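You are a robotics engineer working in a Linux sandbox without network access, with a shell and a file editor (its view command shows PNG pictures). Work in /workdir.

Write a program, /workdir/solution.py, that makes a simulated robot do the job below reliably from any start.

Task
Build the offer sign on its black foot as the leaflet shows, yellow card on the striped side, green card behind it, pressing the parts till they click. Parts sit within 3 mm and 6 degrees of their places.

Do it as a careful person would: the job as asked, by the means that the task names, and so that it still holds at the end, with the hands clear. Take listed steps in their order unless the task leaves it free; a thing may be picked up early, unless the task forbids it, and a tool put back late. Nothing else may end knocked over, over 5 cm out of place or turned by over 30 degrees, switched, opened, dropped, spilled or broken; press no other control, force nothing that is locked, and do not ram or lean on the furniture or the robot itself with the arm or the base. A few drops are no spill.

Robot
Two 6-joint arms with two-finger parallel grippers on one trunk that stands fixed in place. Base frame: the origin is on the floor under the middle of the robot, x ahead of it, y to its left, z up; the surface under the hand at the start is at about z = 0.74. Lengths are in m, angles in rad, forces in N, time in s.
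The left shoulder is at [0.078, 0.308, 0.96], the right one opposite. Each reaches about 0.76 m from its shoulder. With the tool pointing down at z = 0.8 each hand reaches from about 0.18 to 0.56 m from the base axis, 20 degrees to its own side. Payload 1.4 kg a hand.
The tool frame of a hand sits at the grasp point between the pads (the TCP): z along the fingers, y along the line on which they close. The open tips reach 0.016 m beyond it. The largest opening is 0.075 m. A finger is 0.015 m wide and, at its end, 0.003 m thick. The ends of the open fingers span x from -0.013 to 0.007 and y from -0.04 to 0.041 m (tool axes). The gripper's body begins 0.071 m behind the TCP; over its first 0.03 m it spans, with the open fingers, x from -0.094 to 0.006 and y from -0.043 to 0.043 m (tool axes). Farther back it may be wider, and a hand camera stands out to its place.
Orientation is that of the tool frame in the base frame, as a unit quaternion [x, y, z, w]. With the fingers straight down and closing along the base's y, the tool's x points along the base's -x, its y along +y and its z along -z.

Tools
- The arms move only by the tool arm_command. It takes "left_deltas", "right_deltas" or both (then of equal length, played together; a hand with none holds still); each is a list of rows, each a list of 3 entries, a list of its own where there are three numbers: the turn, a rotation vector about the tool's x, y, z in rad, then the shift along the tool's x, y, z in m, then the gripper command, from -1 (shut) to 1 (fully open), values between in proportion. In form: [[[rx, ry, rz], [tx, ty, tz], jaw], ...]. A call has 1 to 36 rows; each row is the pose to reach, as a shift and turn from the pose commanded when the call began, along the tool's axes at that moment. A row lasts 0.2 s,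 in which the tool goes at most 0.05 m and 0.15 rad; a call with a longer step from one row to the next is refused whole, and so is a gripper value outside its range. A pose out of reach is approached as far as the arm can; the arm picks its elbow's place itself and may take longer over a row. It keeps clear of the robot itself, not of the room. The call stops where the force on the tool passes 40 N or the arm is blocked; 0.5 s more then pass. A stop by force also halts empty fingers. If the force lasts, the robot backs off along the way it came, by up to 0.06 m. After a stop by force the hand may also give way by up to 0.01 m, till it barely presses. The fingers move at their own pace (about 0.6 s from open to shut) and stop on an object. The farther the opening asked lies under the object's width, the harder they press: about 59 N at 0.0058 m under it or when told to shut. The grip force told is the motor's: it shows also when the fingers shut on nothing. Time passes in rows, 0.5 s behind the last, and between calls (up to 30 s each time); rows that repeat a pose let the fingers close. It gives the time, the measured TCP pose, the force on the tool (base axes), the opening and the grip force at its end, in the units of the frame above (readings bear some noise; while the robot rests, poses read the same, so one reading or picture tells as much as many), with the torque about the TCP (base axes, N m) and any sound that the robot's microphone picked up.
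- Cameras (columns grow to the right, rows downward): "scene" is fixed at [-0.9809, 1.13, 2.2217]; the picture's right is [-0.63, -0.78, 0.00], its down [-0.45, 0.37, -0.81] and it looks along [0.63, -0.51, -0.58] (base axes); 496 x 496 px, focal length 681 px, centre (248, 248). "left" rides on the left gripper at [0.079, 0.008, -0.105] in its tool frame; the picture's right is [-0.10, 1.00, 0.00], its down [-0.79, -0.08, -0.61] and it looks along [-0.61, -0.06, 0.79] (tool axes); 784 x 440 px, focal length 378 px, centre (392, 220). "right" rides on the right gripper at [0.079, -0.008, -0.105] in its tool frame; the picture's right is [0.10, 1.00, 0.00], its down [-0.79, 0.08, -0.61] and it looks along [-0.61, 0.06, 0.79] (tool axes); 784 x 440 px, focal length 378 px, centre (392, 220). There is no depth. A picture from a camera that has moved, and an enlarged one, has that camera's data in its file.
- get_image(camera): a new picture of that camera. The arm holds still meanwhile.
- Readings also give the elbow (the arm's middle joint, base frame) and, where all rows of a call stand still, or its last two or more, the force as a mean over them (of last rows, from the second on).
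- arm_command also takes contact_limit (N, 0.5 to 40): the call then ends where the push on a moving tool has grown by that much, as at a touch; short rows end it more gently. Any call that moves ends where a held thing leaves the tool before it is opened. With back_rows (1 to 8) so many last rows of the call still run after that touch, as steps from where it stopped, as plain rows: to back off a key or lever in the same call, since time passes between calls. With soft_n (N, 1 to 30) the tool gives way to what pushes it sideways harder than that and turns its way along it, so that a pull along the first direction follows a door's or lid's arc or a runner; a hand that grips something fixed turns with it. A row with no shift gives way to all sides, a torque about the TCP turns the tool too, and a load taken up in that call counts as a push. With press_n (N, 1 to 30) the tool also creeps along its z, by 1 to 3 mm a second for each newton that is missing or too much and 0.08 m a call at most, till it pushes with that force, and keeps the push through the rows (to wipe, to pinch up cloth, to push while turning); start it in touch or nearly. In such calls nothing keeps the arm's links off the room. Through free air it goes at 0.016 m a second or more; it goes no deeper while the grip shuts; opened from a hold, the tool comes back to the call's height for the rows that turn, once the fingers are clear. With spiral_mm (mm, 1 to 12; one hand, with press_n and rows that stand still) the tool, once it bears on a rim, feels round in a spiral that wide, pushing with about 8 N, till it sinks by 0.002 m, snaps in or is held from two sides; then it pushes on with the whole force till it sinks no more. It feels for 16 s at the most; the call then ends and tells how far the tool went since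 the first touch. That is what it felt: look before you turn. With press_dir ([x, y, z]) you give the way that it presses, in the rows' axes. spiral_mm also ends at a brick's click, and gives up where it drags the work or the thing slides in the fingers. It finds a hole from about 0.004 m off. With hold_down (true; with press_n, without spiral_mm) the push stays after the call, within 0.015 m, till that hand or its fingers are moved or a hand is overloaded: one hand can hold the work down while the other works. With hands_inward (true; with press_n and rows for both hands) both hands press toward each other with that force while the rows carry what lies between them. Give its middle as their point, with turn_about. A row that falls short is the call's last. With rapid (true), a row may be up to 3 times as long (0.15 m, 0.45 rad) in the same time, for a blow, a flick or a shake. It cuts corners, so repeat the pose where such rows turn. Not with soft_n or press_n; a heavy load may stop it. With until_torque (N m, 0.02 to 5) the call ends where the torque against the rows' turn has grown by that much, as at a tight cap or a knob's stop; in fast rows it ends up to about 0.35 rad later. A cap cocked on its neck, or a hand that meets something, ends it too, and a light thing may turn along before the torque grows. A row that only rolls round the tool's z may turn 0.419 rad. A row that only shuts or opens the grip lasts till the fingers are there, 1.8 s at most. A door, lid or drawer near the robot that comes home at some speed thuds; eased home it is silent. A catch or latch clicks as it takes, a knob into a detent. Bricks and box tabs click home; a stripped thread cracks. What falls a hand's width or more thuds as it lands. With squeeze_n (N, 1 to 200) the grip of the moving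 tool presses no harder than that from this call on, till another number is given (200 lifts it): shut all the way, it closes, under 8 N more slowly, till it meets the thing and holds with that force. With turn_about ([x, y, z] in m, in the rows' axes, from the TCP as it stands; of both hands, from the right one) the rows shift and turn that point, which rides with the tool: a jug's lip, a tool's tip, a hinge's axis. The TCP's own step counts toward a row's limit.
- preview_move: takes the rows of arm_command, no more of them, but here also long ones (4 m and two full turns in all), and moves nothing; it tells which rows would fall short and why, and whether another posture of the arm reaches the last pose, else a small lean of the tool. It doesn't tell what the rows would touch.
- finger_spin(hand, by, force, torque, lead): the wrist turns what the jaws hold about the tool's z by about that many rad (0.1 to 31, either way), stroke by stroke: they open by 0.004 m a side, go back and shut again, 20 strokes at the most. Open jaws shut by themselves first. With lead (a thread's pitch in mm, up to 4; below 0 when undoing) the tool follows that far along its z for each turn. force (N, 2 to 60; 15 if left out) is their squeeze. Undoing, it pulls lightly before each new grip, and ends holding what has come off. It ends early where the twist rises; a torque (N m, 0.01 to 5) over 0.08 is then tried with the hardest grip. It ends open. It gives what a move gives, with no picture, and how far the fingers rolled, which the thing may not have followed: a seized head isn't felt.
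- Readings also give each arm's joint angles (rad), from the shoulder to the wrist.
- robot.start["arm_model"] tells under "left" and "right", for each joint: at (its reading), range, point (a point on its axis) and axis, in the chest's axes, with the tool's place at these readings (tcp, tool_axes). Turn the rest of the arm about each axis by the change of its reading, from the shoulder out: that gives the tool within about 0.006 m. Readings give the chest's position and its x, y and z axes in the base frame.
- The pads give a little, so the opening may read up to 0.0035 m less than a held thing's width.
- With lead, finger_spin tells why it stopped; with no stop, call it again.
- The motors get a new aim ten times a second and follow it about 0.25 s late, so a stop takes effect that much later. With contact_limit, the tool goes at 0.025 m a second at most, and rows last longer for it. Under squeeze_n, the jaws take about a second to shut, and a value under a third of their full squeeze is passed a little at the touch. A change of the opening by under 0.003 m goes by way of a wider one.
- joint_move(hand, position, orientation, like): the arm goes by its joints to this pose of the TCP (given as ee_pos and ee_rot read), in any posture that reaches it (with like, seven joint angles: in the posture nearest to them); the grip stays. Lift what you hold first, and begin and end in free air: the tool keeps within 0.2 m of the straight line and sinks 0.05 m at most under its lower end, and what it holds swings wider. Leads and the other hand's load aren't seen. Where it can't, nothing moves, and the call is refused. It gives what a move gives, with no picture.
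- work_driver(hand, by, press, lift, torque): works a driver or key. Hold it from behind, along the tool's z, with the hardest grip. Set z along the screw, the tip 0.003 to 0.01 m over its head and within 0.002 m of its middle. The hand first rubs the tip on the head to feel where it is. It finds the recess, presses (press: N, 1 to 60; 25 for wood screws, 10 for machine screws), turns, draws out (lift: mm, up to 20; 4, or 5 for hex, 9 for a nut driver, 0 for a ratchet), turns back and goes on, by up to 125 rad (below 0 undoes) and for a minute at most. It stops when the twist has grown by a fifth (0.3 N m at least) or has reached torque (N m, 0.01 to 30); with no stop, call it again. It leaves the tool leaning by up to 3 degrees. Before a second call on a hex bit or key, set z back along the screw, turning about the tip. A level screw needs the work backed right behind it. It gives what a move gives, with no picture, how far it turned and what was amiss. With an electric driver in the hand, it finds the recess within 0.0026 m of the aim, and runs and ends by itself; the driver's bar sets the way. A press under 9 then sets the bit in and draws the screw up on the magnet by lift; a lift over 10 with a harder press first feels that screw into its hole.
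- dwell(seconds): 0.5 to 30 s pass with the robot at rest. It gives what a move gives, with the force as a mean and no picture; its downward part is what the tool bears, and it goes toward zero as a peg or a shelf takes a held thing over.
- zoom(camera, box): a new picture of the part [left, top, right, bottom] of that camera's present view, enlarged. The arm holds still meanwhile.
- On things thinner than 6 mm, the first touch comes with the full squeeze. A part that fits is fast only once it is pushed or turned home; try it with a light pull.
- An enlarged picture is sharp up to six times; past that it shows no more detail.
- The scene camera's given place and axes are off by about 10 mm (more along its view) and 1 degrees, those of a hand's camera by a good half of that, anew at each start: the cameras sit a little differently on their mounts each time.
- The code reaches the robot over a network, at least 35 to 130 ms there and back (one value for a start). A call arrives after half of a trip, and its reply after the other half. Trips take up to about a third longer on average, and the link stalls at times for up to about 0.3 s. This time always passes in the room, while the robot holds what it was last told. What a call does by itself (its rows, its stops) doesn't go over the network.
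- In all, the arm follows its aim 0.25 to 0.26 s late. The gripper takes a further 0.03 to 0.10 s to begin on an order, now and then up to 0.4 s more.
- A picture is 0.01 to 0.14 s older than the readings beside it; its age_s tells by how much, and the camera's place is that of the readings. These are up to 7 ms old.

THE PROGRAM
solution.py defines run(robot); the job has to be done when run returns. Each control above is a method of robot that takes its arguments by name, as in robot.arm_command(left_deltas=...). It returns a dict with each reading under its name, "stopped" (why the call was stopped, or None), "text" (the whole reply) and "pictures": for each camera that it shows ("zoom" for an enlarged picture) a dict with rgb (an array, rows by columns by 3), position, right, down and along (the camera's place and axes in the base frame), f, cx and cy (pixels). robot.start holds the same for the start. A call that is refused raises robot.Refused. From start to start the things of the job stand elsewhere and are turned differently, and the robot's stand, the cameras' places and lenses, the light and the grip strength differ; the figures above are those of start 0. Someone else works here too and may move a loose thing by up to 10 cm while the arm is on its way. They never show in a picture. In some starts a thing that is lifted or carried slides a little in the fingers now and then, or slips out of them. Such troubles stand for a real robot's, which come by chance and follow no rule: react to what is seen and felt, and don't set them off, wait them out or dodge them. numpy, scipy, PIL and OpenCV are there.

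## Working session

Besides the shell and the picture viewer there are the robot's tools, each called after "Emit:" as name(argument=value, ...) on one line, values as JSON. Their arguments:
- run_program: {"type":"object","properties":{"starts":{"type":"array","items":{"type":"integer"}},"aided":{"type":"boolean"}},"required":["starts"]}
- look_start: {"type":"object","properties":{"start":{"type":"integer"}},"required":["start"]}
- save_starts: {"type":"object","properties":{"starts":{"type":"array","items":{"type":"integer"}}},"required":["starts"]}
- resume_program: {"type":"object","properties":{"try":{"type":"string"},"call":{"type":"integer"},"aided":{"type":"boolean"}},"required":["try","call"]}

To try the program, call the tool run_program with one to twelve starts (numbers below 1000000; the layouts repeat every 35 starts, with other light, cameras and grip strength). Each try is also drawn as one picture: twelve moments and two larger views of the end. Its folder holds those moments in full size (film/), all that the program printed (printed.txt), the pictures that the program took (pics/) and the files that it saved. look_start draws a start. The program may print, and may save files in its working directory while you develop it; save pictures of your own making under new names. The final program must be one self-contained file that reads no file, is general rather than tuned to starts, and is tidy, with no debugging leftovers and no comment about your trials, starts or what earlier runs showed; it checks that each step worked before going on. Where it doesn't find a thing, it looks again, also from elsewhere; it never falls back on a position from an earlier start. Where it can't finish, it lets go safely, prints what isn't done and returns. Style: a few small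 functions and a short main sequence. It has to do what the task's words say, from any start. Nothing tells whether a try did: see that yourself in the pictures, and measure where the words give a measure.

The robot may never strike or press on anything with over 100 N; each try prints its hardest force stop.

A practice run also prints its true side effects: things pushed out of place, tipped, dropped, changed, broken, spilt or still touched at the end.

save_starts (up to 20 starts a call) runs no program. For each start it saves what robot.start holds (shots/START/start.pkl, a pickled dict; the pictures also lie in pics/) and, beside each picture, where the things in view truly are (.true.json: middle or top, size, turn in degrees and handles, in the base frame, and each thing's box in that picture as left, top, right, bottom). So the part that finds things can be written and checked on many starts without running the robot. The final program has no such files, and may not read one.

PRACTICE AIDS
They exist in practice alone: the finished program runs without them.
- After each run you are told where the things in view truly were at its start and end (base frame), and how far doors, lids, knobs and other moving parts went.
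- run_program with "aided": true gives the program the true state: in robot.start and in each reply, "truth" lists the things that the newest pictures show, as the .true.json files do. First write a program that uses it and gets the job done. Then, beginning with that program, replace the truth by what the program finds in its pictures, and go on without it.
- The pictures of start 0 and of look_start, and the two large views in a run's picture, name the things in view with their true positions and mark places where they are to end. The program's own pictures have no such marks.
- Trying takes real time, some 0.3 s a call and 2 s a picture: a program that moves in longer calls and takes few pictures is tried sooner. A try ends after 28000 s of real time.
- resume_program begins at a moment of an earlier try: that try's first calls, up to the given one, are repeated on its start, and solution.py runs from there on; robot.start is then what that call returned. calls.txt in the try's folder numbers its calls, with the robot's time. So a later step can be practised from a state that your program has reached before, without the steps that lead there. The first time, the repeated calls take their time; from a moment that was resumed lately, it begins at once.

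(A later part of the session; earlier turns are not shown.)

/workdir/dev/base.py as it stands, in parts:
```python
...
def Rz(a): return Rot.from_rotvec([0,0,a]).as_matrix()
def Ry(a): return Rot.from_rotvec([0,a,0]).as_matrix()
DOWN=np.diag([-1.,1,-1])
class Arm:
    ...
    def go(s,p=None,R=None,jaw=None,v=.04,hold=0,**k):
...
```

View /workdir/runs/004_start0/film.png

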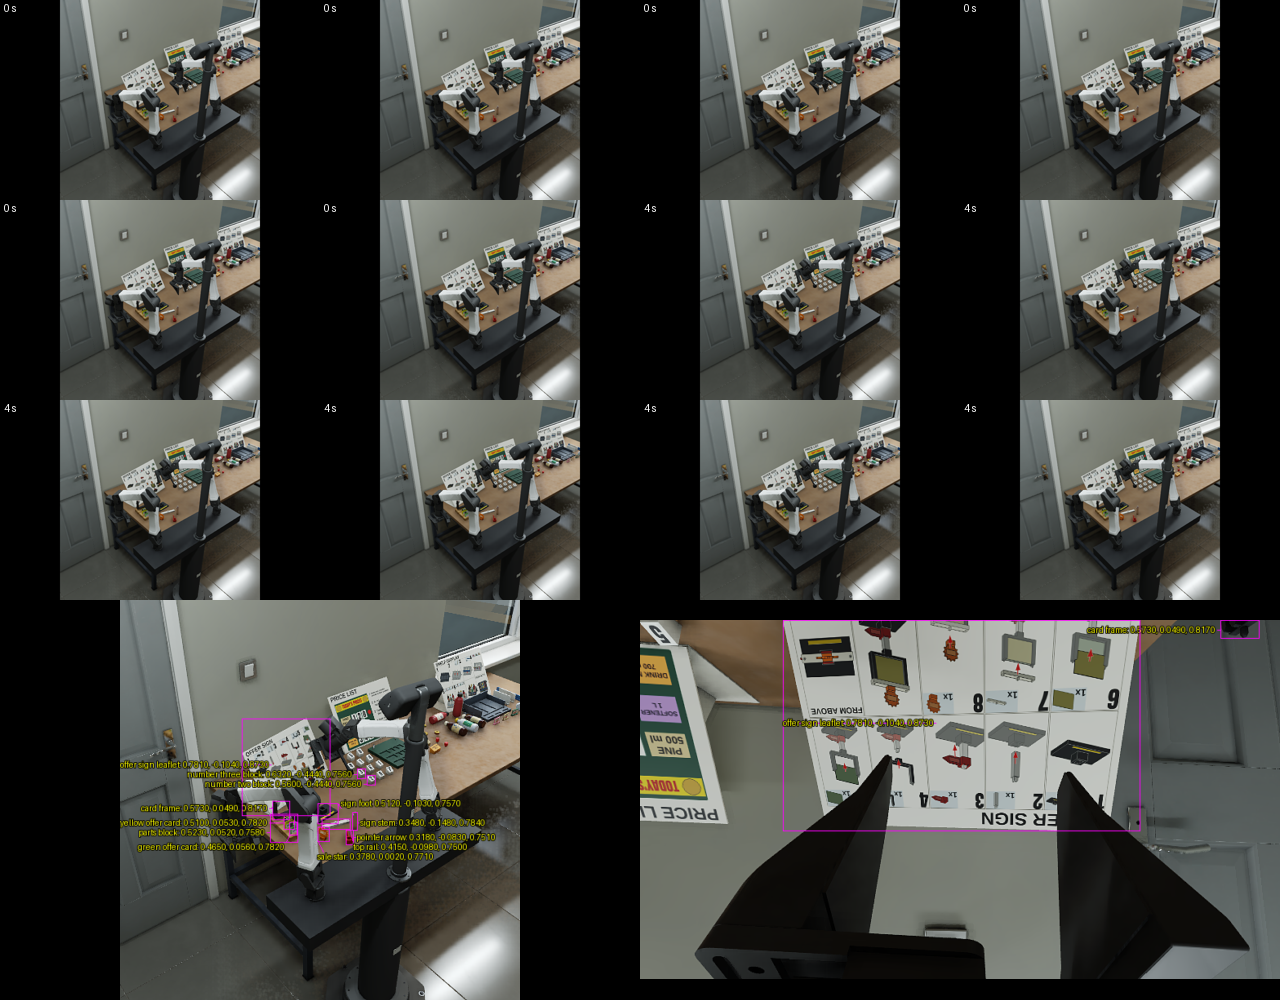

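```bash
cd /workdir; cat dev/base.py > solution.py; cat >> solution.py <<'E'
CAM={'right':(np.array([.079,-.008,-.105]),np.array([[.1,1,0],[-.79,.08,-.61],[-.61,.06,.79]])),'left':(np.array([.079,.008,-.105]),np.array([[-.1,1,0],[-.79,-.08,-.61],[-.61,-.06,.79]]))}
def proj(p,X):
    d=np.array(X)-p['position'];return np.array([p['cx']+p['f']*(d@p['right'])/(d@p['along']),p['cy']+p['f']*(d@p['down'])/(d@p['along'])])
def run(robot):
    a=Arm(robot,'right')
    r=a.go([.53,-.14,1.03],Rz(.15)@Ry(-.55)@DOWN)
    r=robot.get_image(camera='right')
    p=r['pictures']['right']
    c=proj(p,[.781,-.104,.873]);print(c)
    for j in range(2):
      for i in range(3):
        x=c[0]-190+i*115;y=max(0,c[1]-130+j*110)
        robot.zoom(camera='right',box=[int(x),int(y),int(x+170),int(y+125)])
E
```

```text
(no output)
```

Emit:
run_program(starts=[0], aided=true)

```text
start 0: the program ran to its end; ended at 3 s after 8 calls; force stops 0; side effects: none; picture: runs/005_start0/film.png
truly, at the start (base frame, m): sign foot middle [0.512, -0.103, 0.757], turned -85.0 degrees; pointer arrow middle [0.318, -0.083, 0.751], turned -31.0 degrees; green offer card middle [0.465, 0.056, 0.782], turned -94.0 degrees; yellow offer card middle [0.51, 0.053, 0.782], turned -94.0 degrees; sign stem middle [0.348, -0.148, 0.784], turned -128.0 degrees; card frame middle [0.573, 0.049, 0.817], turned -94.0 degrees; top rail middle [0.415, -0.098, 0.75], turned 74.0 degrees; sale star middle [0.378, 0.002, 0.771], turned -163.0 degrees; parts block middle [0.523, 0.052, 0.758], turned -94.0 degrees; number two block middle [0.56, -0.444, 0.756], turned -85.0 degrees; number three block middle [0.632, -0.444, 0.756], turned -91.0 degrees; number nine block middle [0.56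, -0.507, 0.756], turned -94.0 degrees
truly, at the end (base frame, m): sign foot middle [0.512, -0.103, 0.757], turned -85.0 degrees; pointer arrow middle [0.318, -0.083, 0.751], turned -31.0 degrees; green offer card middle [0.465, 0.056, 0.782], turned -94.0 degrees; yellow offer card middle [0.51, 0.053, 0.782], turned -94.0 degrees; sign stem middle [0.348, -0.148, 0.784], turned -128.0 degrees; card frame middle [0.573, 0.049, 0.817], turned -94.0 degrees; top rail middle [0.415, -0.098, 0.75], turned 74.0 degrees; sale star middle [0.378, 0.002, 0.771], turned -163.0 degrees; offer sign leaflet middle [0.781, -0.104, 0.873], turned -79.0 degrees; parts block middle [0.523, 0.052, 0.758], turned -94.0 degrees; number two block middle [0.56, -0.444, 0.756], turned -85.0 degrees; number three block middle [0.632, -0.444, 0.756], turned -91.0 degrees; number eight block middle [0.704, -0.444, 0.756], turned -91.0 degrees
right cmd [ 0.53 -0.14  1.03] err [-1.2 -0.4  0.8] [0.07 0.1  0.01] F [-5.2, -1.5, -3.2] None []
[378.2754675  167.13414887]
```

```bash
cd /workdir; python3 -c "
from PIL import Image
import glob
f=sorted(glob.glob('runs/005_start0/pics/*zoom.png'))
I=[Image.open(x).rotate(180) for x in f][::-1]
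w,h=I[0].size
im=Image.new('RGB',(w*3,h*2))
for k,i in enumerate(I): im.paste(i,((k%3)*w,(k//3)*h))
im.save('dev/v.png');print(w,h)
"
```

```text
784 440
```

View /workdir/dev/v.png

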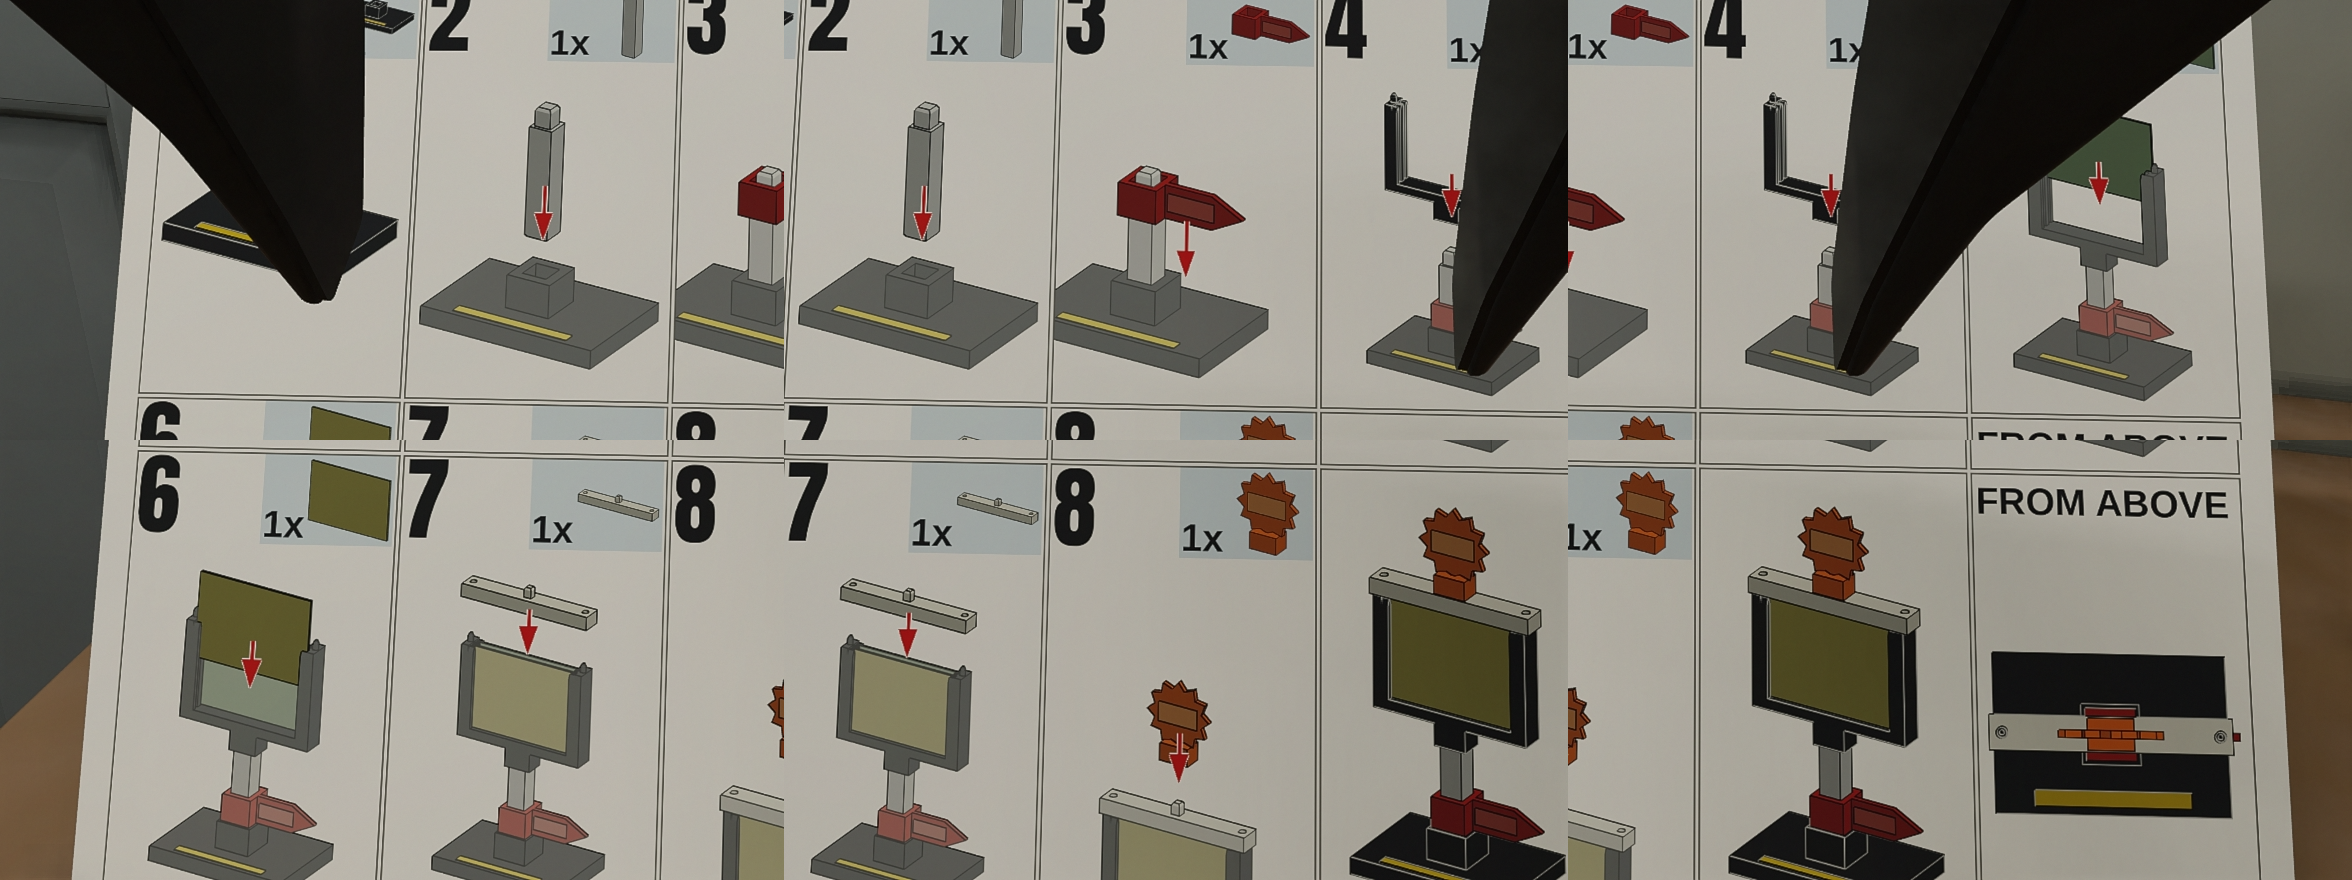

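```bash
cd /workdir; cat >> dev/base.py <<'E'
def proj(p,X):
    d=np.array(X)-p['position'];return np.array([p['cx']+p['f']*(d@p['right'])/(d@p['along']),p['cy']+p['f']*(d@p['down'])/(d@p['along'])])
def zoomat(robot,side,X,size):
    r=robot.get_image(camera=side);p=r['pictures'][side];c=proj(p,X);h=size/2*p['f']/np.linalg.norm(np.array(X)-p['position']);w=h*784/440
    return robot.zoom(camera=side,box=[int(max(0,c[0]-w)),int(max(0,c[1]-h)),int(min(784,c[0]+w)),int(min(440,c[1]+h))])
E
cat dev/base.py > solution.py; cat >> solution.py <<'E'
def run(robot):
    a=Arm(robot,'right')
    T={t['name']:t for t in robot.start['truth']}
    print(robot.start['truth'][0])
    def view(X,yaw,tilt,dist,size):
        R=Rz(yaw)@Ry(-tilt)@DOWN
        a.go(np.array(X)-R@np.array([-.012,0,dist]),R)
        zoomat(robot,'right',X,size)
    view([.512,-.103,.76],.3,0,.11,.11)
    view([.348,-.148,.80],.3,0,.09,.11)
    view([.318,-.083,.75],.3,-.2,.13,.09)
    view([.415,-.098,.75],.3,-.1,.13,.10)
    view([.378,.002,.77],.9,0,.11,.09)
    a.go([.4,0,.95]);
    view([.573,.049,.83],.3,0,.10,.15)
    view([.573,.049,.86],.3,-.6,.08,.09)
    view([.49,.05,.79],.3,0,.13,.15)
    view([.52,.05,.79],1.3,0,.15,.17)
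E
```

```text
(no output)
```

Emit:
run_program(starts=[0], aided=true)

```text
start 0: the program ran to its end; ended at 17 s after 28 calls; force stops 0; side effects: none; picture: runs/006_start0/film.png
truly, at the start (base frame, m): sign foot middle [0.512, -0.103, 0.757], turned -85.0 degrees; pointer arrow middle [0.318, -0.083, 0.751], turned -31.0 degrees; green offer card middle [0.465, 0.056, 0.782], turned -94.0 degrees; yellow offer card middle [0.51, 0.053, 0.782], turned -94.0 degrees; sign stem middle [0.348, -0.148, 0.784], turned -128.0 degrees; card frame middle [0.573, 0.049, 0.817], turned -94.0 degrees; top rail middle [0.415, -0.098, 0.75], turned 74.0 degrees; sale star middle [0.378, 0.002, 0.771], turned -163.0 degrees; parts block middle [0.523, 0.052, 0.758], turned -94.0 degrees; number two block middle [0.56, -0.444, 0.756], turned -85.0 degrees; number three block middle [0.632, -0.444, 0.756], turned -91.0 degrees; number nine block middle [0.56, -0.507, 0.756], turned -94.0 degrees
truly, at the end (base frame, m): sign foot middle [0.512, -0.103, 0.757], turned -85.0 degrees; pointer arrow middle [0.318, -0.083, 0.751], turned -31.0 degrees; green offer card middle [0.465, 0.056, 0.782], turned -94.0 degrees; yellow offer card middle [0.51, 0.053, 0.782], turned -94.0 degrees; sign stem middle [0.348, -0.148, 0.784], turned -128.0 degrees; card frame middle [0.573, 0.049, 0.817], turned -94.0 degrees; top rail middle [0.415, -0.098, 0.75], turned 74.0 degrees; sale star middle [0.378, 0.002, 0.771], turned -163.0 degrees; parts block middle [0.523, 0.052, 0.758], turned -94.0 degrees
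{'name': 'sign foot', 'centre': [0.512, -0.103, 0.757], 'size': [0.12, 0.08, 0.034], 'yaw': -85.0, 'tilt': 0, 'foot_top_z': [0.74, 0.774]}
right cmd [ 0.5005 -0.1065  0.87  ] err [-11.8  -7.3   7.2] [ 0.29 -0.42 -1.45] F [4.5, 2.4, -0.3] None []
right cmd [ 0.3365 -0.1515  0.89  ] err [-13.3  -2.    5.4] [ 0.11  0.02 -1.09] F [2.4, 1.7, 1.1] None []
right cmd [ 0.3314 -0.0788  0.8798] err [-12.9  -3.7   6.2] [ 0.25 -0.17 -1.14] F [-4.5, -1.9, 0.7] None []
right cmd [ 0.416  -0.0977  0.8805] err [-14.1  -2.7   6.3] [ 0.13 -0.15 -1.31] F [-5.4, -2.5, -1.5] None []
right cmd [ 0.3705 -0.0074  0.88  ] err [-11.8  -2.8   5.7] [ 0.31  0.15 -1.51] F [-1.7, -1.6, -1.2] None []
right cmd [0.4  0.   0.95] err [-21.6  -5.7 -15.1] [ 0.61 -0.21 -1.51] F [-2.1, -2.0, -0.5] None []
right cmd [0.5615 0.0455 0.93  ] err [-180.5  -50.3    3.5] [ 0.37 -0.88 32.5 ] F [1.2, 1.3, 0.5] None []
right cmd [0.6067 0.0594 0.9328] err [-225.8  -64.3    0.6] [ 19.44 -29.85  31.54] F [-0.1, 0.2, 1.1] None []
right cmd [0.4785 0.0465 0.92  ] err [-177.7 -109.   -72.4] [ 19.   -29.44  31.24] F [1.5, 1.1, -0.5] None []
right cmd [0.5168 0.0384 0.94  ] err [-191.2 -102.   -56.7] [ 19.43 -29.65  31.12] F [1.3, 1.3, 0.4] None []
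```

```bash
cd /workdir; cat > dev/mont.py <<'E'
import sys,glob
from PIL import Image, ImageDraw
def mont(files,cols=2,scale=1.0,rot=True,out='dev/v.png'):
    I=[Image.open(x).convert('RGB') for x in files]
    if rot: I=[i.rotate(180) if i.size[0]!=i.size[1] else i for i in I]
    I=[i.resize((int(i.size[0]*scale),int(i.size[1]*scale)),Image.LANCZOS) for i in I]
    w=max(i.size[0] for i in I);h=max(i.size[1] for i in I)
    im=Image.new('RGB',(w*cols,h*((len(I)+cols-1)//cols)));d=ImageDraw.Draw(im)
    for k,i in enumerate(I):
        im.paste(i,((k%cols)*w,(k//cols)*h));d.text(((k%cols)*w+2,(k//cols)*h+2),'/'.join(files[k].split('/')[-3:]).replace('pics/',''),fill='cyan')
    im.save(out)
if __name__=='__main__':
    mont(sys.argv[3:],int(sys.argv[1]),float(sys.argv[2]))
E
python3 dev/mont.py 3 0.8 runs/006_start0/pics/*zoom.png
```

```text
(no output)
```

View /workdir/dev/v.png

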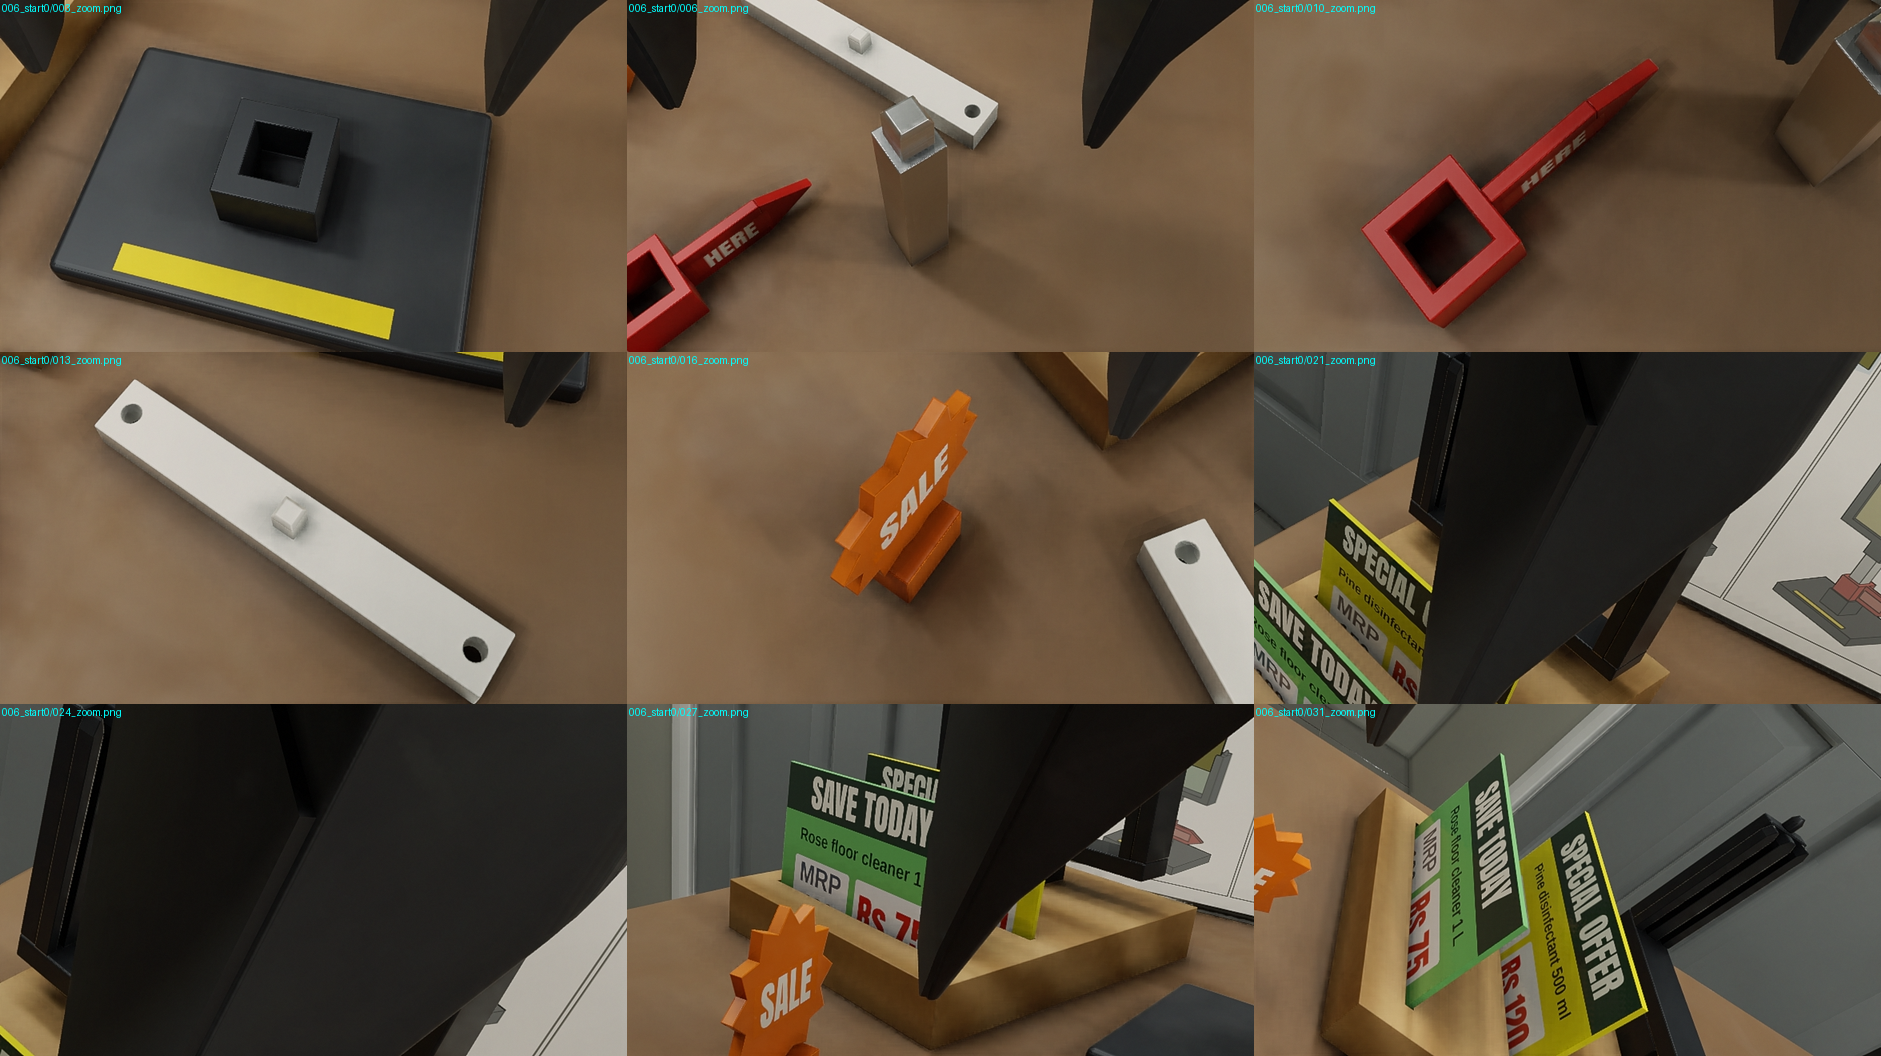

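```bash
cd /workdir; python3 dev/mont.py 4 0.55 $(for s in 4 5 6 8 11 13 14 17 20 23 27 29 30 32 33 34; do echo shots/$s/pics/000_right.png; done); python3 -c "
import pickle,numpy as np
for s in range(0,35,3):
    st=pickle.load(open(f'shots/{s}/start.pkl','rb'));p=st['pictures']
    from scipy.spatial.transform import Rotation as R
    o=[]
    for h in ['left','right']:
        Rt=R.from_quat(st[h+'_ee_rot']).as_matrix();o+=[(Rt.T@(p[h]['position']-st[h+'_ee_pos'])).round(4),(Rt.T@p[h]['along']).round(3),p[h]['f'],p[h]['cx'],p[h]['cy']]
    print(s,*o,p['scene']['position'],st['chest position'])
"
```

```text
0 [ 0.0788  0.0082 -0.1044] [-0.609 -0.06   0.791] 377.6 392.0 220.0 [ 0.0791 -0.0072 -0.1051] [-0.609  0.059  0.791] 377.6 392.0 220.0 [-0.9809  1.13    2.2217] [-0.0, 0.0, 0.9599]
3 [ 0.0812  0.0071 -0.104 ] [-0.61  -0.061  0.79 ] 377.6 392.0 220.0 [ 0.079  -0.0087 -0.1056] [-0.61  0.06  0.79] 377.6 392.0 220.0 [-0.0274  0.3669  1.648 ] [0.0001, 0.0001, 0.9599]
6 [ 0.0801  0.0075 -0.1045] [-0.609 -0.058  0.791] 377.6 392.0 220.0 [ 0.0798 -0.0085 -0.1055] [-0.608  0.06   0.792] 377.6 392.0 220.0 [ 0.0524 -0.0891  1.7636] [0.0, 0.0001, 0.9601]
9 [ 0.0791  0.0085 -0.1048] [-0.608 -0.059  0.791] 377.6 392.0 220.0 [ 0.0795 -0.007  -0.1053] [-0.609  0.059  0.791] 377.6 392.0 220.0 [0.1146 0.1336 1.8053] [-0.0001, -0.0001, 0.9601]
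12 [ 0.0798  0.0072 -0.1047] [-0.608 -0.06   0.791] 377.6 392.0 220.0 [ 0.0795 -0.0087 -0.1054] [-0.61   0.058  0.791] 377.6 392.0 220.0 [-0.202   0.5448  1.9505] [0.0, 0.0, 0.9599]
15 [ 0.0786  0.0082 -0.1046] [-0.608 -0.059  0.792] 377.6 392.0 220.0 [ 0.079  -0.0071 -0.1055] [-0.608  0.061  0.792] 377.6 392.0 220.0 [0.2077 0.683  1.3743] [-0.0, -0.0002, 0.96]
18 [ 0.08    0.008  -0.1048] [-0.611 -0.06   0.789] 377.6 392.0 220.0 [ 0.0794 -0.0081 -0.1053] [-0.611  0.058  0.79 ] 377.6 392.0 220.0 [ 0.41   -0.7024  1.46  ] [-0.0002, 0.0, 0.9599]
21 [ 0.0792  0.0085 -0.1046] [-0.608 -0.06   0.791] 377.6 392.0 220.0 [ 0.0797 -0.0072 -0.1055] [-0.609  0.06   0.791] 377.6 392.0 220.0 [ 0.3537 -0.5687  1.4296] [0.0, 0.0001, 0.96]
24 [ 0.0785  0.0087 -0.1044] [-0.61  -0.059  0.79 ] 377.6 392.0 220.0 [ 0.0794 -0.0068 -0.1055] [-0.608  0.06   0.791] 377.6 392.0 220.0 [-0.2634 -1.1798  1.7402] [-0.0002, -0.0, 0.96]
27 [ 0.0795  0.0072 -0.1047] [-0.61 -0.06  0.79] 377.6 392.0 220.0 [ 0.0788 -0.0085 -0.1055] [-0.61  0.06  0.79] 377.6 392.0 220.0 [ 0.1124 -0.9277  1.5897] [-0.0, 0.0, 0.96]
30 [ 0.0786  0.0075 -0.1048] [-0.608 -0.06   0.791] 377.6 392.0 220.0 [ 0.0786 -0.0073 -0.1052] [-0.609  0.06   0.791] 377.6 392.0 220.0 [-0.0841 -0.6343  1.4338] [0.0002, -0.0, 0.9598]
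33 [ 0.0792  0.0087 -0.1044] [-0.608 -0.058  0.792] 377.6 392.0 220.0 [ 0.0798 -0.0072 -0.1054] [-0.61   0.061  0.79 ] 377.6 392.0 220.0 [-0.7194  1.4874  1.9819] [0.0, -0.0002, 0.96]
```

View /workdir/dev/v.png

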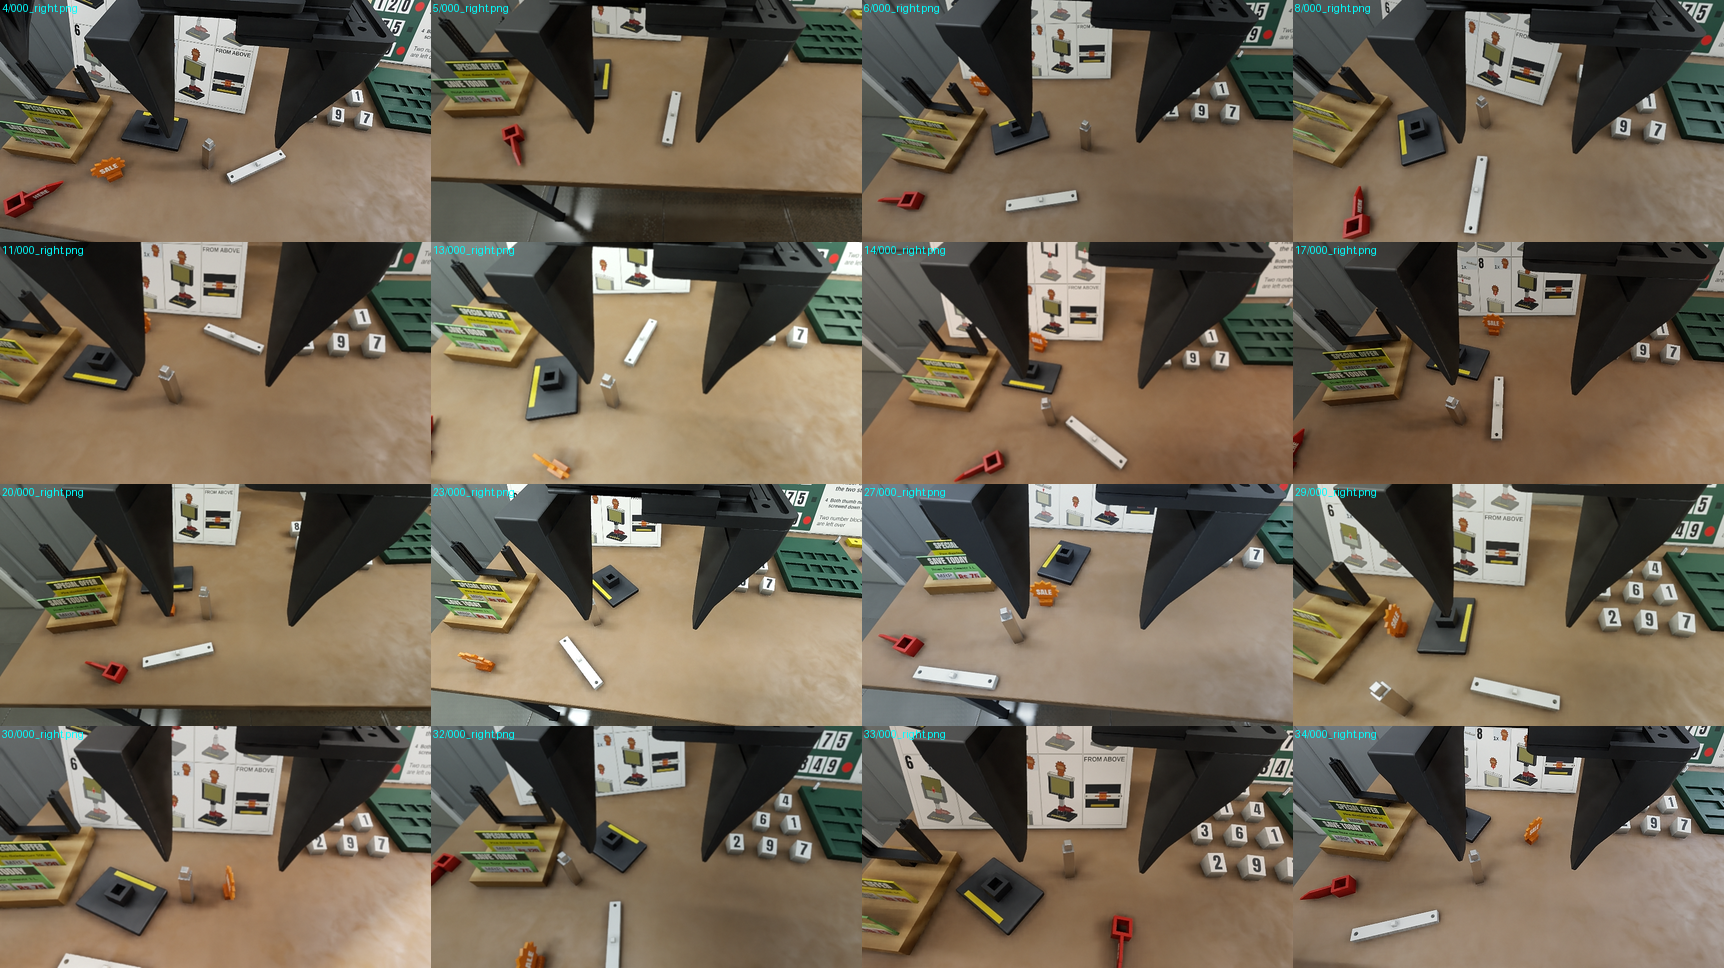

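```bash
cd /workdir; cat > dev/kin.py <<'E'
import numpy as np
from scipy.spatial.transform import Rotation as Rot
def Rz(a): return Rot.from_rotvec([0,0,a]).as_matrix()
def Ry(a): return Rot.from_rotvec([0,a,0]).as_matrix()
def Rx(a): return Rot.from_rotvec([a,0,0]).as_matrix()
DOWN=np.diag([-1.,1,-1])
def fk(m,q):
    R=np.eye(3);t=np.zeros(3)
    for i in range(7):
        Ri=Rot.from_rotvec(np.array(m['axis'][i])*(q[i]-m['at'][i])).as_matrix();p=np.array(m['point'][i])
        t=t+R@(p-Ri@p);R=R@Ri
    return R@m['tcp']+t+[0,0,.96],R@np.array(m['tool_axes']).T
if __name__=='__main__':
    import pickle
    for s in (0,5):
      M=pickle.load(open(f'shots/{s}/start.pkl','rb'))['arm_model']
      for h in M:
        m=M[h];q=[0,0,0,np.pi/2,np.pi/2,np.pi/2,0]
        p,R=fk(m,q);print(h,p.round(4),R.round(3).tolist())
        R=np.eye(3);t=np.zeros(3)
        for i in range(7):
            Ri=Rot.from_rotvec(np.array(m['axis'][i])*(q[i]-m['at'][i])).as_matrix();p=np.array(m['point'][i])
            print(i,(R@p+t).round(4),(R@m['axis'][i]).round(3))
            t=t+R@(p-Ri@p);R=R@Ri
E
python3 dev/kin.py | head -18
```

```text
left [0.281  0.3001 1.0437] [[-1.0, -0.0, -0.0], [-0.0, 1.0, -0.0], [0.0, -0.0, -1.0]]
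0 [ 0.06    0.3    -0.0409] [ 0.  0. -1.]
1 [0.08 0.3  0.  ] [-0.  1.  0.]
2 [0.08 0.3  0.  ] [0. 0. 0.]
3 [0.08  0.3   0.264] [-0.  1. -0.]
4 [0.325 0.3   0.324] [-0.  1. -0.]
5 [0.3646 0.3    0.25  ] [ 1.  0. -0.]
6 [0.325  0.3    0.2147] [0. 0. 1.]
right [ 0.2809 -0.3     1.0437] [[-1.0, -0.0, 0.0], [-0.0, 1.0, 0.0], [-0.0, -0.0, -1.0]]
0 [ 0.06   -0.3    -0.0409] [0. 0. 1.]
1 [ 0.08   -0.2999  0.    ] [-0.  1.  0.]
2 [ 0.08   -0.2999  0.    ] [0. 0. 0.]
3 [ 0.0799 -0.3     0.264 ] [-0.  1.  0.]
4 [ 0.325 -0.3    0.324] [-0.  1.  0.]
5 [ 0.3645 -0.3     0.2501] [-1. -0. -0.]
6 [ 0.325  -0.3     0.2147] [ 0.  0. -1.]
left [0.2811 0.3    1.0437] [[-1.0, -0.0, 0.0], [-0.0, 1.0, 0.0], [-0.0, 0.0, -1.0]]
0 [ 0.06    0.3    -0.0409] [ 0.  0. -1.]
```

```bash
cd /workdir; cat >> dev/base.py <<'E'
def Rx(a): return Rot.from_rotvec([a,0,0]).as_matrix()
def ik(side,p,R):
    W=np.array(p)-R@[.044,0,.1663]-[.06,.3 if side=='left' else -.3,.96]
    az=np.arctan2(W[1],W[0]);pitch,a,b=Rot.from_matrix(Rz(-az)@R@DOWN).as_euler('YXZ')
    r=np.hypot(W[0],W[1])+.074*np.sin(pitch)-.02;z=W[2]+.074*np.cos(pitch)
    L1,L2=.264,np.hypot(.245,.06);d=np.hypot(r,z)
    if d>L1+L2-.003:return None
    q1=np.arctan2(r,z)-np.arccos((L1*L1+d*d-L2*L2)/(2*L1*d))
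    q3=np.pi-np.arccos((L1*L1+L2*L2-d*d)/(2*L1*L2))+np.arctan2(.06,.245)
    q4=pitch+np.pi-q1-q3
    if abs(q4)>1.52 or abs(a)>1.5 or abs(b)>2.04 or q3>3.0:return None
    return np.array([az,q1,q3,q4,a,b])
def view(a,X,yaw,tilt,dist,size=None,off=-.012):
    R=Rz(yaw)@Ry(-tilt)@DOWN;p=np.array(X)-R@np.array([off,0,dist]);q=ik(a.side,p,R)
    if q is None: print('no ik',X,yaw,tilt);return
    a.go(p,R);print(q.round(3),a.last[a.side+'_joint angles'])
    if size: zoomat(a.r,a.side,X,size)
E
cat dev/base.py > solution.py; cat >> solution.py <<'E'
def run(robot):
    a=Arm(robot,'right');b=Arm(robot,'left')
    a.go([.3,-.35,.96])
    b.go([.35,.25,1.0],Ry(-.3)@DOWN)
    view(b,[.573,.049,.84],-.1,.3,.12,.16)
    view(b,[.573,.049,.84],-.7,.1,.12,.16)
    view(b,[.573,.049,.85],-1.57,.2,.10,.12)
    view(b,[.569,-.005,.86],-1.57,.2,.09,.04)
    view(b,[.577,.103,.86],-1.57,-.2,.09,.04)
    view(b,[.49,.05,.79],-2.2,.1,.16,.17)
    view(b,[.49,.05,.79],-1.64,.0,.13,.17)
    view(b,[.55,.05,.79],-1.64,.2,.17,.12)
    # look at the other gripper
    b.go([.33,.2,.95],Rz(-1.57)@Ry(-.7)@DOWN)
    a.go([.33,-.15,.92],DOWN)
    robot.get_image(camera='left')
    a.go(jaw=-1,hold=4)
    robot.get_image(camera='left');robot.get_image(camera='right')
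    a.go([.33,-.15,.92],Rz(1.57)@DOWN)
    robot.get_image(camera='left')
    a.go(jaw=1,hold=4)
    robot.get_image(camera='left')
    b.go([.3,.35,.95],DOWN)
    R=Rz(.087)@Ry(-.3)@DOWN
    a.go([.512,-.103,.88],R);a.go([.512,-.103,.80],R);robot.get_image(camera='right')
    a.go([.512,-.103,.775],R);a.go(jaw=-1,hold=5);print(a.last['text']);robot.get_image(camera='right')
    a.go([.512,-.103,.86]);robot.get_image(camera='right')
    a.go([.42,-.25,.86],Rz(1.2)@R);a.go([.42,-.25,.79]);a.go([.42,-.25,.76],contact_limit=5,v=.005);print(a.last['text'])
    a.go(jaw=1,hold=4);a.go([.42,-.25,.9])
E
```

```text
(no output)
```

Emit:
run_program(starts=[0], aided=true)

```text
start 0: the program ran to its end; ended at 37 s after 26 calls; force stops 0; side effects: none; picture: runs/007_start0/film.png
truly, at the start (base frame, m): sign foot middle [0.512, -0.103, 0.757], turned -85.0 degrees; pointer arrow middle [0.318, -0.083, 0.751], turned -31.0 degrees; green offer card middle [0.465, 0.056, 0.782], turned -94.0 degrees; yellow offer card middle [0.51, 0.053, 0.782], turned -94.0 degrees; sign stem middle [0.348, -0.148, 0.784], turned -128.0 degrees; card frame middle [0.573, 0.049, 0.817], turned -94.0 degrees; top rail middle [0.415, -0.098, 0.75], turned 74.0 degrees; sale star middle [0.378, 0.002, 0.771], turned -163.0 degrees; parts block middle [0.523, 0.052, 0.758], turned -94.0 degrees; number two block middle [0.56, -0.444, 0.756], turned -85.0 degrees; number three block middle [0.632, -0.444, 0.756], turned -91.0 degrees; number nine block middle [0.56, -0.507, 0.756], turned -94.0 degrees
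truly, at the end (base frame, m): sign foot middle [0.499, -0.156, 0.757], turned -84.0 degrees; pointer arrow middle [0.318, -0.083, 0.751], turned -31.0 degrees; green offer card middle [0.465, 0.056, 0.782], turned -94.0 degrees; yellow offer card middle [0.51, 0.053, 0.782], turned -94.0 degrees; sign stem middle [0.348, -0.148, 0.784], turned -128.0 degrees; card frame middle [0.573, 0.049, 0.817], turned -94.0 degrees; top rail middle [0.415, -0.098, 0.75], turned 74.0 degrees; sale star middle [0.378, 0.002, 0.771], turned -163.0 degrees; number two block middle [0.56, -0.444, 0.756], turned -85.0 degrees; number three block middle [0.632, -0.444, 0.756], turned -91.0 degrees; number nine block middle [0.56, -0.507, 0.756], turned -94.0 degrees; parts block middle [0.523, 0.052, 0.758], turned -94.0 degrees; number six block middle [0.632, -0.507, 0.756], turned -94.0 degrees; number eight block middle [0.704, -0.444, 0.756], turned -91.0 degrees; number seven block middle [0.56, -0.57, 0.756], turned -99.0 degrees; offer sign leaflet middle [0.781, -0.104, 0.873], turned -79.0 degrees
 1.4 1.7] [0.   0.04 0.35] F [2.7, 0.3, -0.4] None []
right cmd [ 0.512 -0.103  0.775] err [4.5 2.9 6.1] [ 0.41 -1.    0.29] F [0.9, 1.8, 0.4] None []
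right cmd [ 0.512 -0.103  0.775] err [1.1 0.8 1.1] [-0.18 -0.2   0.09] F [0.0, -0.1, 0.8] None []
time_s: 26.7
left_ee_pos: [0.2995, 0.3488, 0.9505]
left_ee_rot: [0.002, 1.0, -0.001, 0.001]
left_contact_force: [-0.2, 0.3, -1.1]
left_mean force: [-0.74, -0.18, -0.03]
left_ft_torque: [-0.01, 0.0, 0.0]
left_gripper_width: 0.0749
left_grasp_force: 0.0
left_joint angles: [-0.171, 0.066, 0.0, 1.874, 1.201, 1.567, -0.176]
left_elbow: [0.0946, 0.3078, 1.224]
right_ee_pos: [0.5131, -0.1022, 0.7761]
right_ee_rot: [-0.044, 0.988, 0.005, 0.151]
right_contact_force: [0.0, -0.1, 0.8]
right_mean force: [-0.57, -0.15, 0.34]
right_ft_torque: [0.02, 0.0, 0.02]
right_gripper_width: 0.0
right_grasp_force: 45.2
right_joint angles: [0.419, 0.941, 0.0, 1.264, 0.651, 1.67, 0.314]
right_elbow: [0.2734, -0.2073, 1.1145]
right joints allow a turn about the tool's z of: [1.745, -2.443]
chest position: [-0.0, 0.0, 0.9599]
chest axes: [[1.0, 0.0, 0.0], [0.0, 1.0, 0.0], [0.0, 0.0, 1.0]]
right cmd [ 0.512 -0.103  0.86 ] err [-1.4 -1.  -4. ] [-0.34  0.61  0.18] F [-0.4, 0.6, -1.2] None []
right cmd [ 0.42 -0.25  0.86] err [ 0.8  0.5 -1.3] [-0.25  0.05 -0.19] F [2.6, 0.8, -0.3] None []
right cmd [ 0.42 -0.25  0.79] err [1.9 1.  2.2] [-0.07 -0.4  -0.08] F [0.6, 0.8, 0.7] None []
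right cmd [ 0.42 -0.25  0.76] err [0.4 0.3 2.3] [-0.15 -0.3  -0.14] F [1.2, 0.3, 0.7] None []
time_s: 33.8
left_ee_pos: [0.2996, 0.3488, 0.9506]
left_ee_rot: [0.002, 1.0, -0.001, 0.001]
left_contact_force: [-0.4, 0.0, -0.2]
left_ft_torque: [0.01, -0.05, -0.02]
left_gripper_width: 0.0749
left_grasp_force: 0.0
left_joint angles: [-0.171, 0.066, 0.0, 1.874, 1.201, 1.569, -0.176]
left_elbow: [0.0946, 0.3078, 1.224]
right_ee_pos: [0.4204, -0.2497, 0.7623]
right_ee_rot: [-0.593, 0.792, 0.087, 0.121]
right_contact_force: [1.2, 0.3, 0.7]
right_ft_torque: [0.0, 0.01, -0.02]
right_gripper_width: 0.0
right_grasp_force: 45.1
right_joint angles: [0.122, 0.588, 0.0, 1.974, 0.454, 1.299, -1.145]
right_elbow: [0.2264, -0.2813, 1.1808]
right joints allow a turn about the tool's z of: [3.316, -0.873]
chest position: [-0.0, 0.0, 0.9599]
chest axes: [[1.0, 0.0, 0.0], [0.0, 1.0, 0.0], [0.0, 0.0, 1.0]]
right cmd [ 0.42 -0.25  0.76] err [0.4 0.1 0.8] [ 0.04 -0.2   0.11] F [0.8, 0.2, 0.3] None []
right cmd [ 0.42 -0.25  0.9 ] err [-1.4  0.5 -2.7] [0.   0.2  0.26] F [-1.8, 0.2, -1.3] None []
```

```bash
cd /workdir; python3 dev/mont.py 3 0.8 runs/007_start0/pics/*zoom.png; ls runs/007_start0/pics/*.png
```

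```text
runs/007_start0/pics/000_left.png
runs/007_start0/pics/000_right.png
runs/007_start0/pics/000_scene.png
runs/007_start0/pics/006_left.png
runs/007_start0/pics/008_left.png
runs/007_start0/pics/009_right.png
runs/007_start0/pics/012_left.png
runs/007_start0/pics/014_left.png
runs/007_start0/pics/019_right.png
runs/007_start0/pics/023_right.png
runs/007_start0/pics/025_right.pngTraceback (most recent call last):
  File "/workdir/dev/mont.py", line 13, in <module>
    mont(sys.argv[3:],int(sys.argv[1]),float(sys.argv[2]))
    ~~~~^^^^^^^^^^^^^^^^^^^^^^^^^^^^^^^^^^^^^^^^^^^^^^^^^^
  File "/workdir/dev/mont.py", line 4, in mont
    I=[Image.open(x).convert('RGB') for x in files]
       ~~~~~~~~~~^^^
    fp = builtins.open(filename, "rb")
FileNotFoundError: [Errno 2] No such file or directory: 'runs/007_start0/pics/*zoom.png'
```

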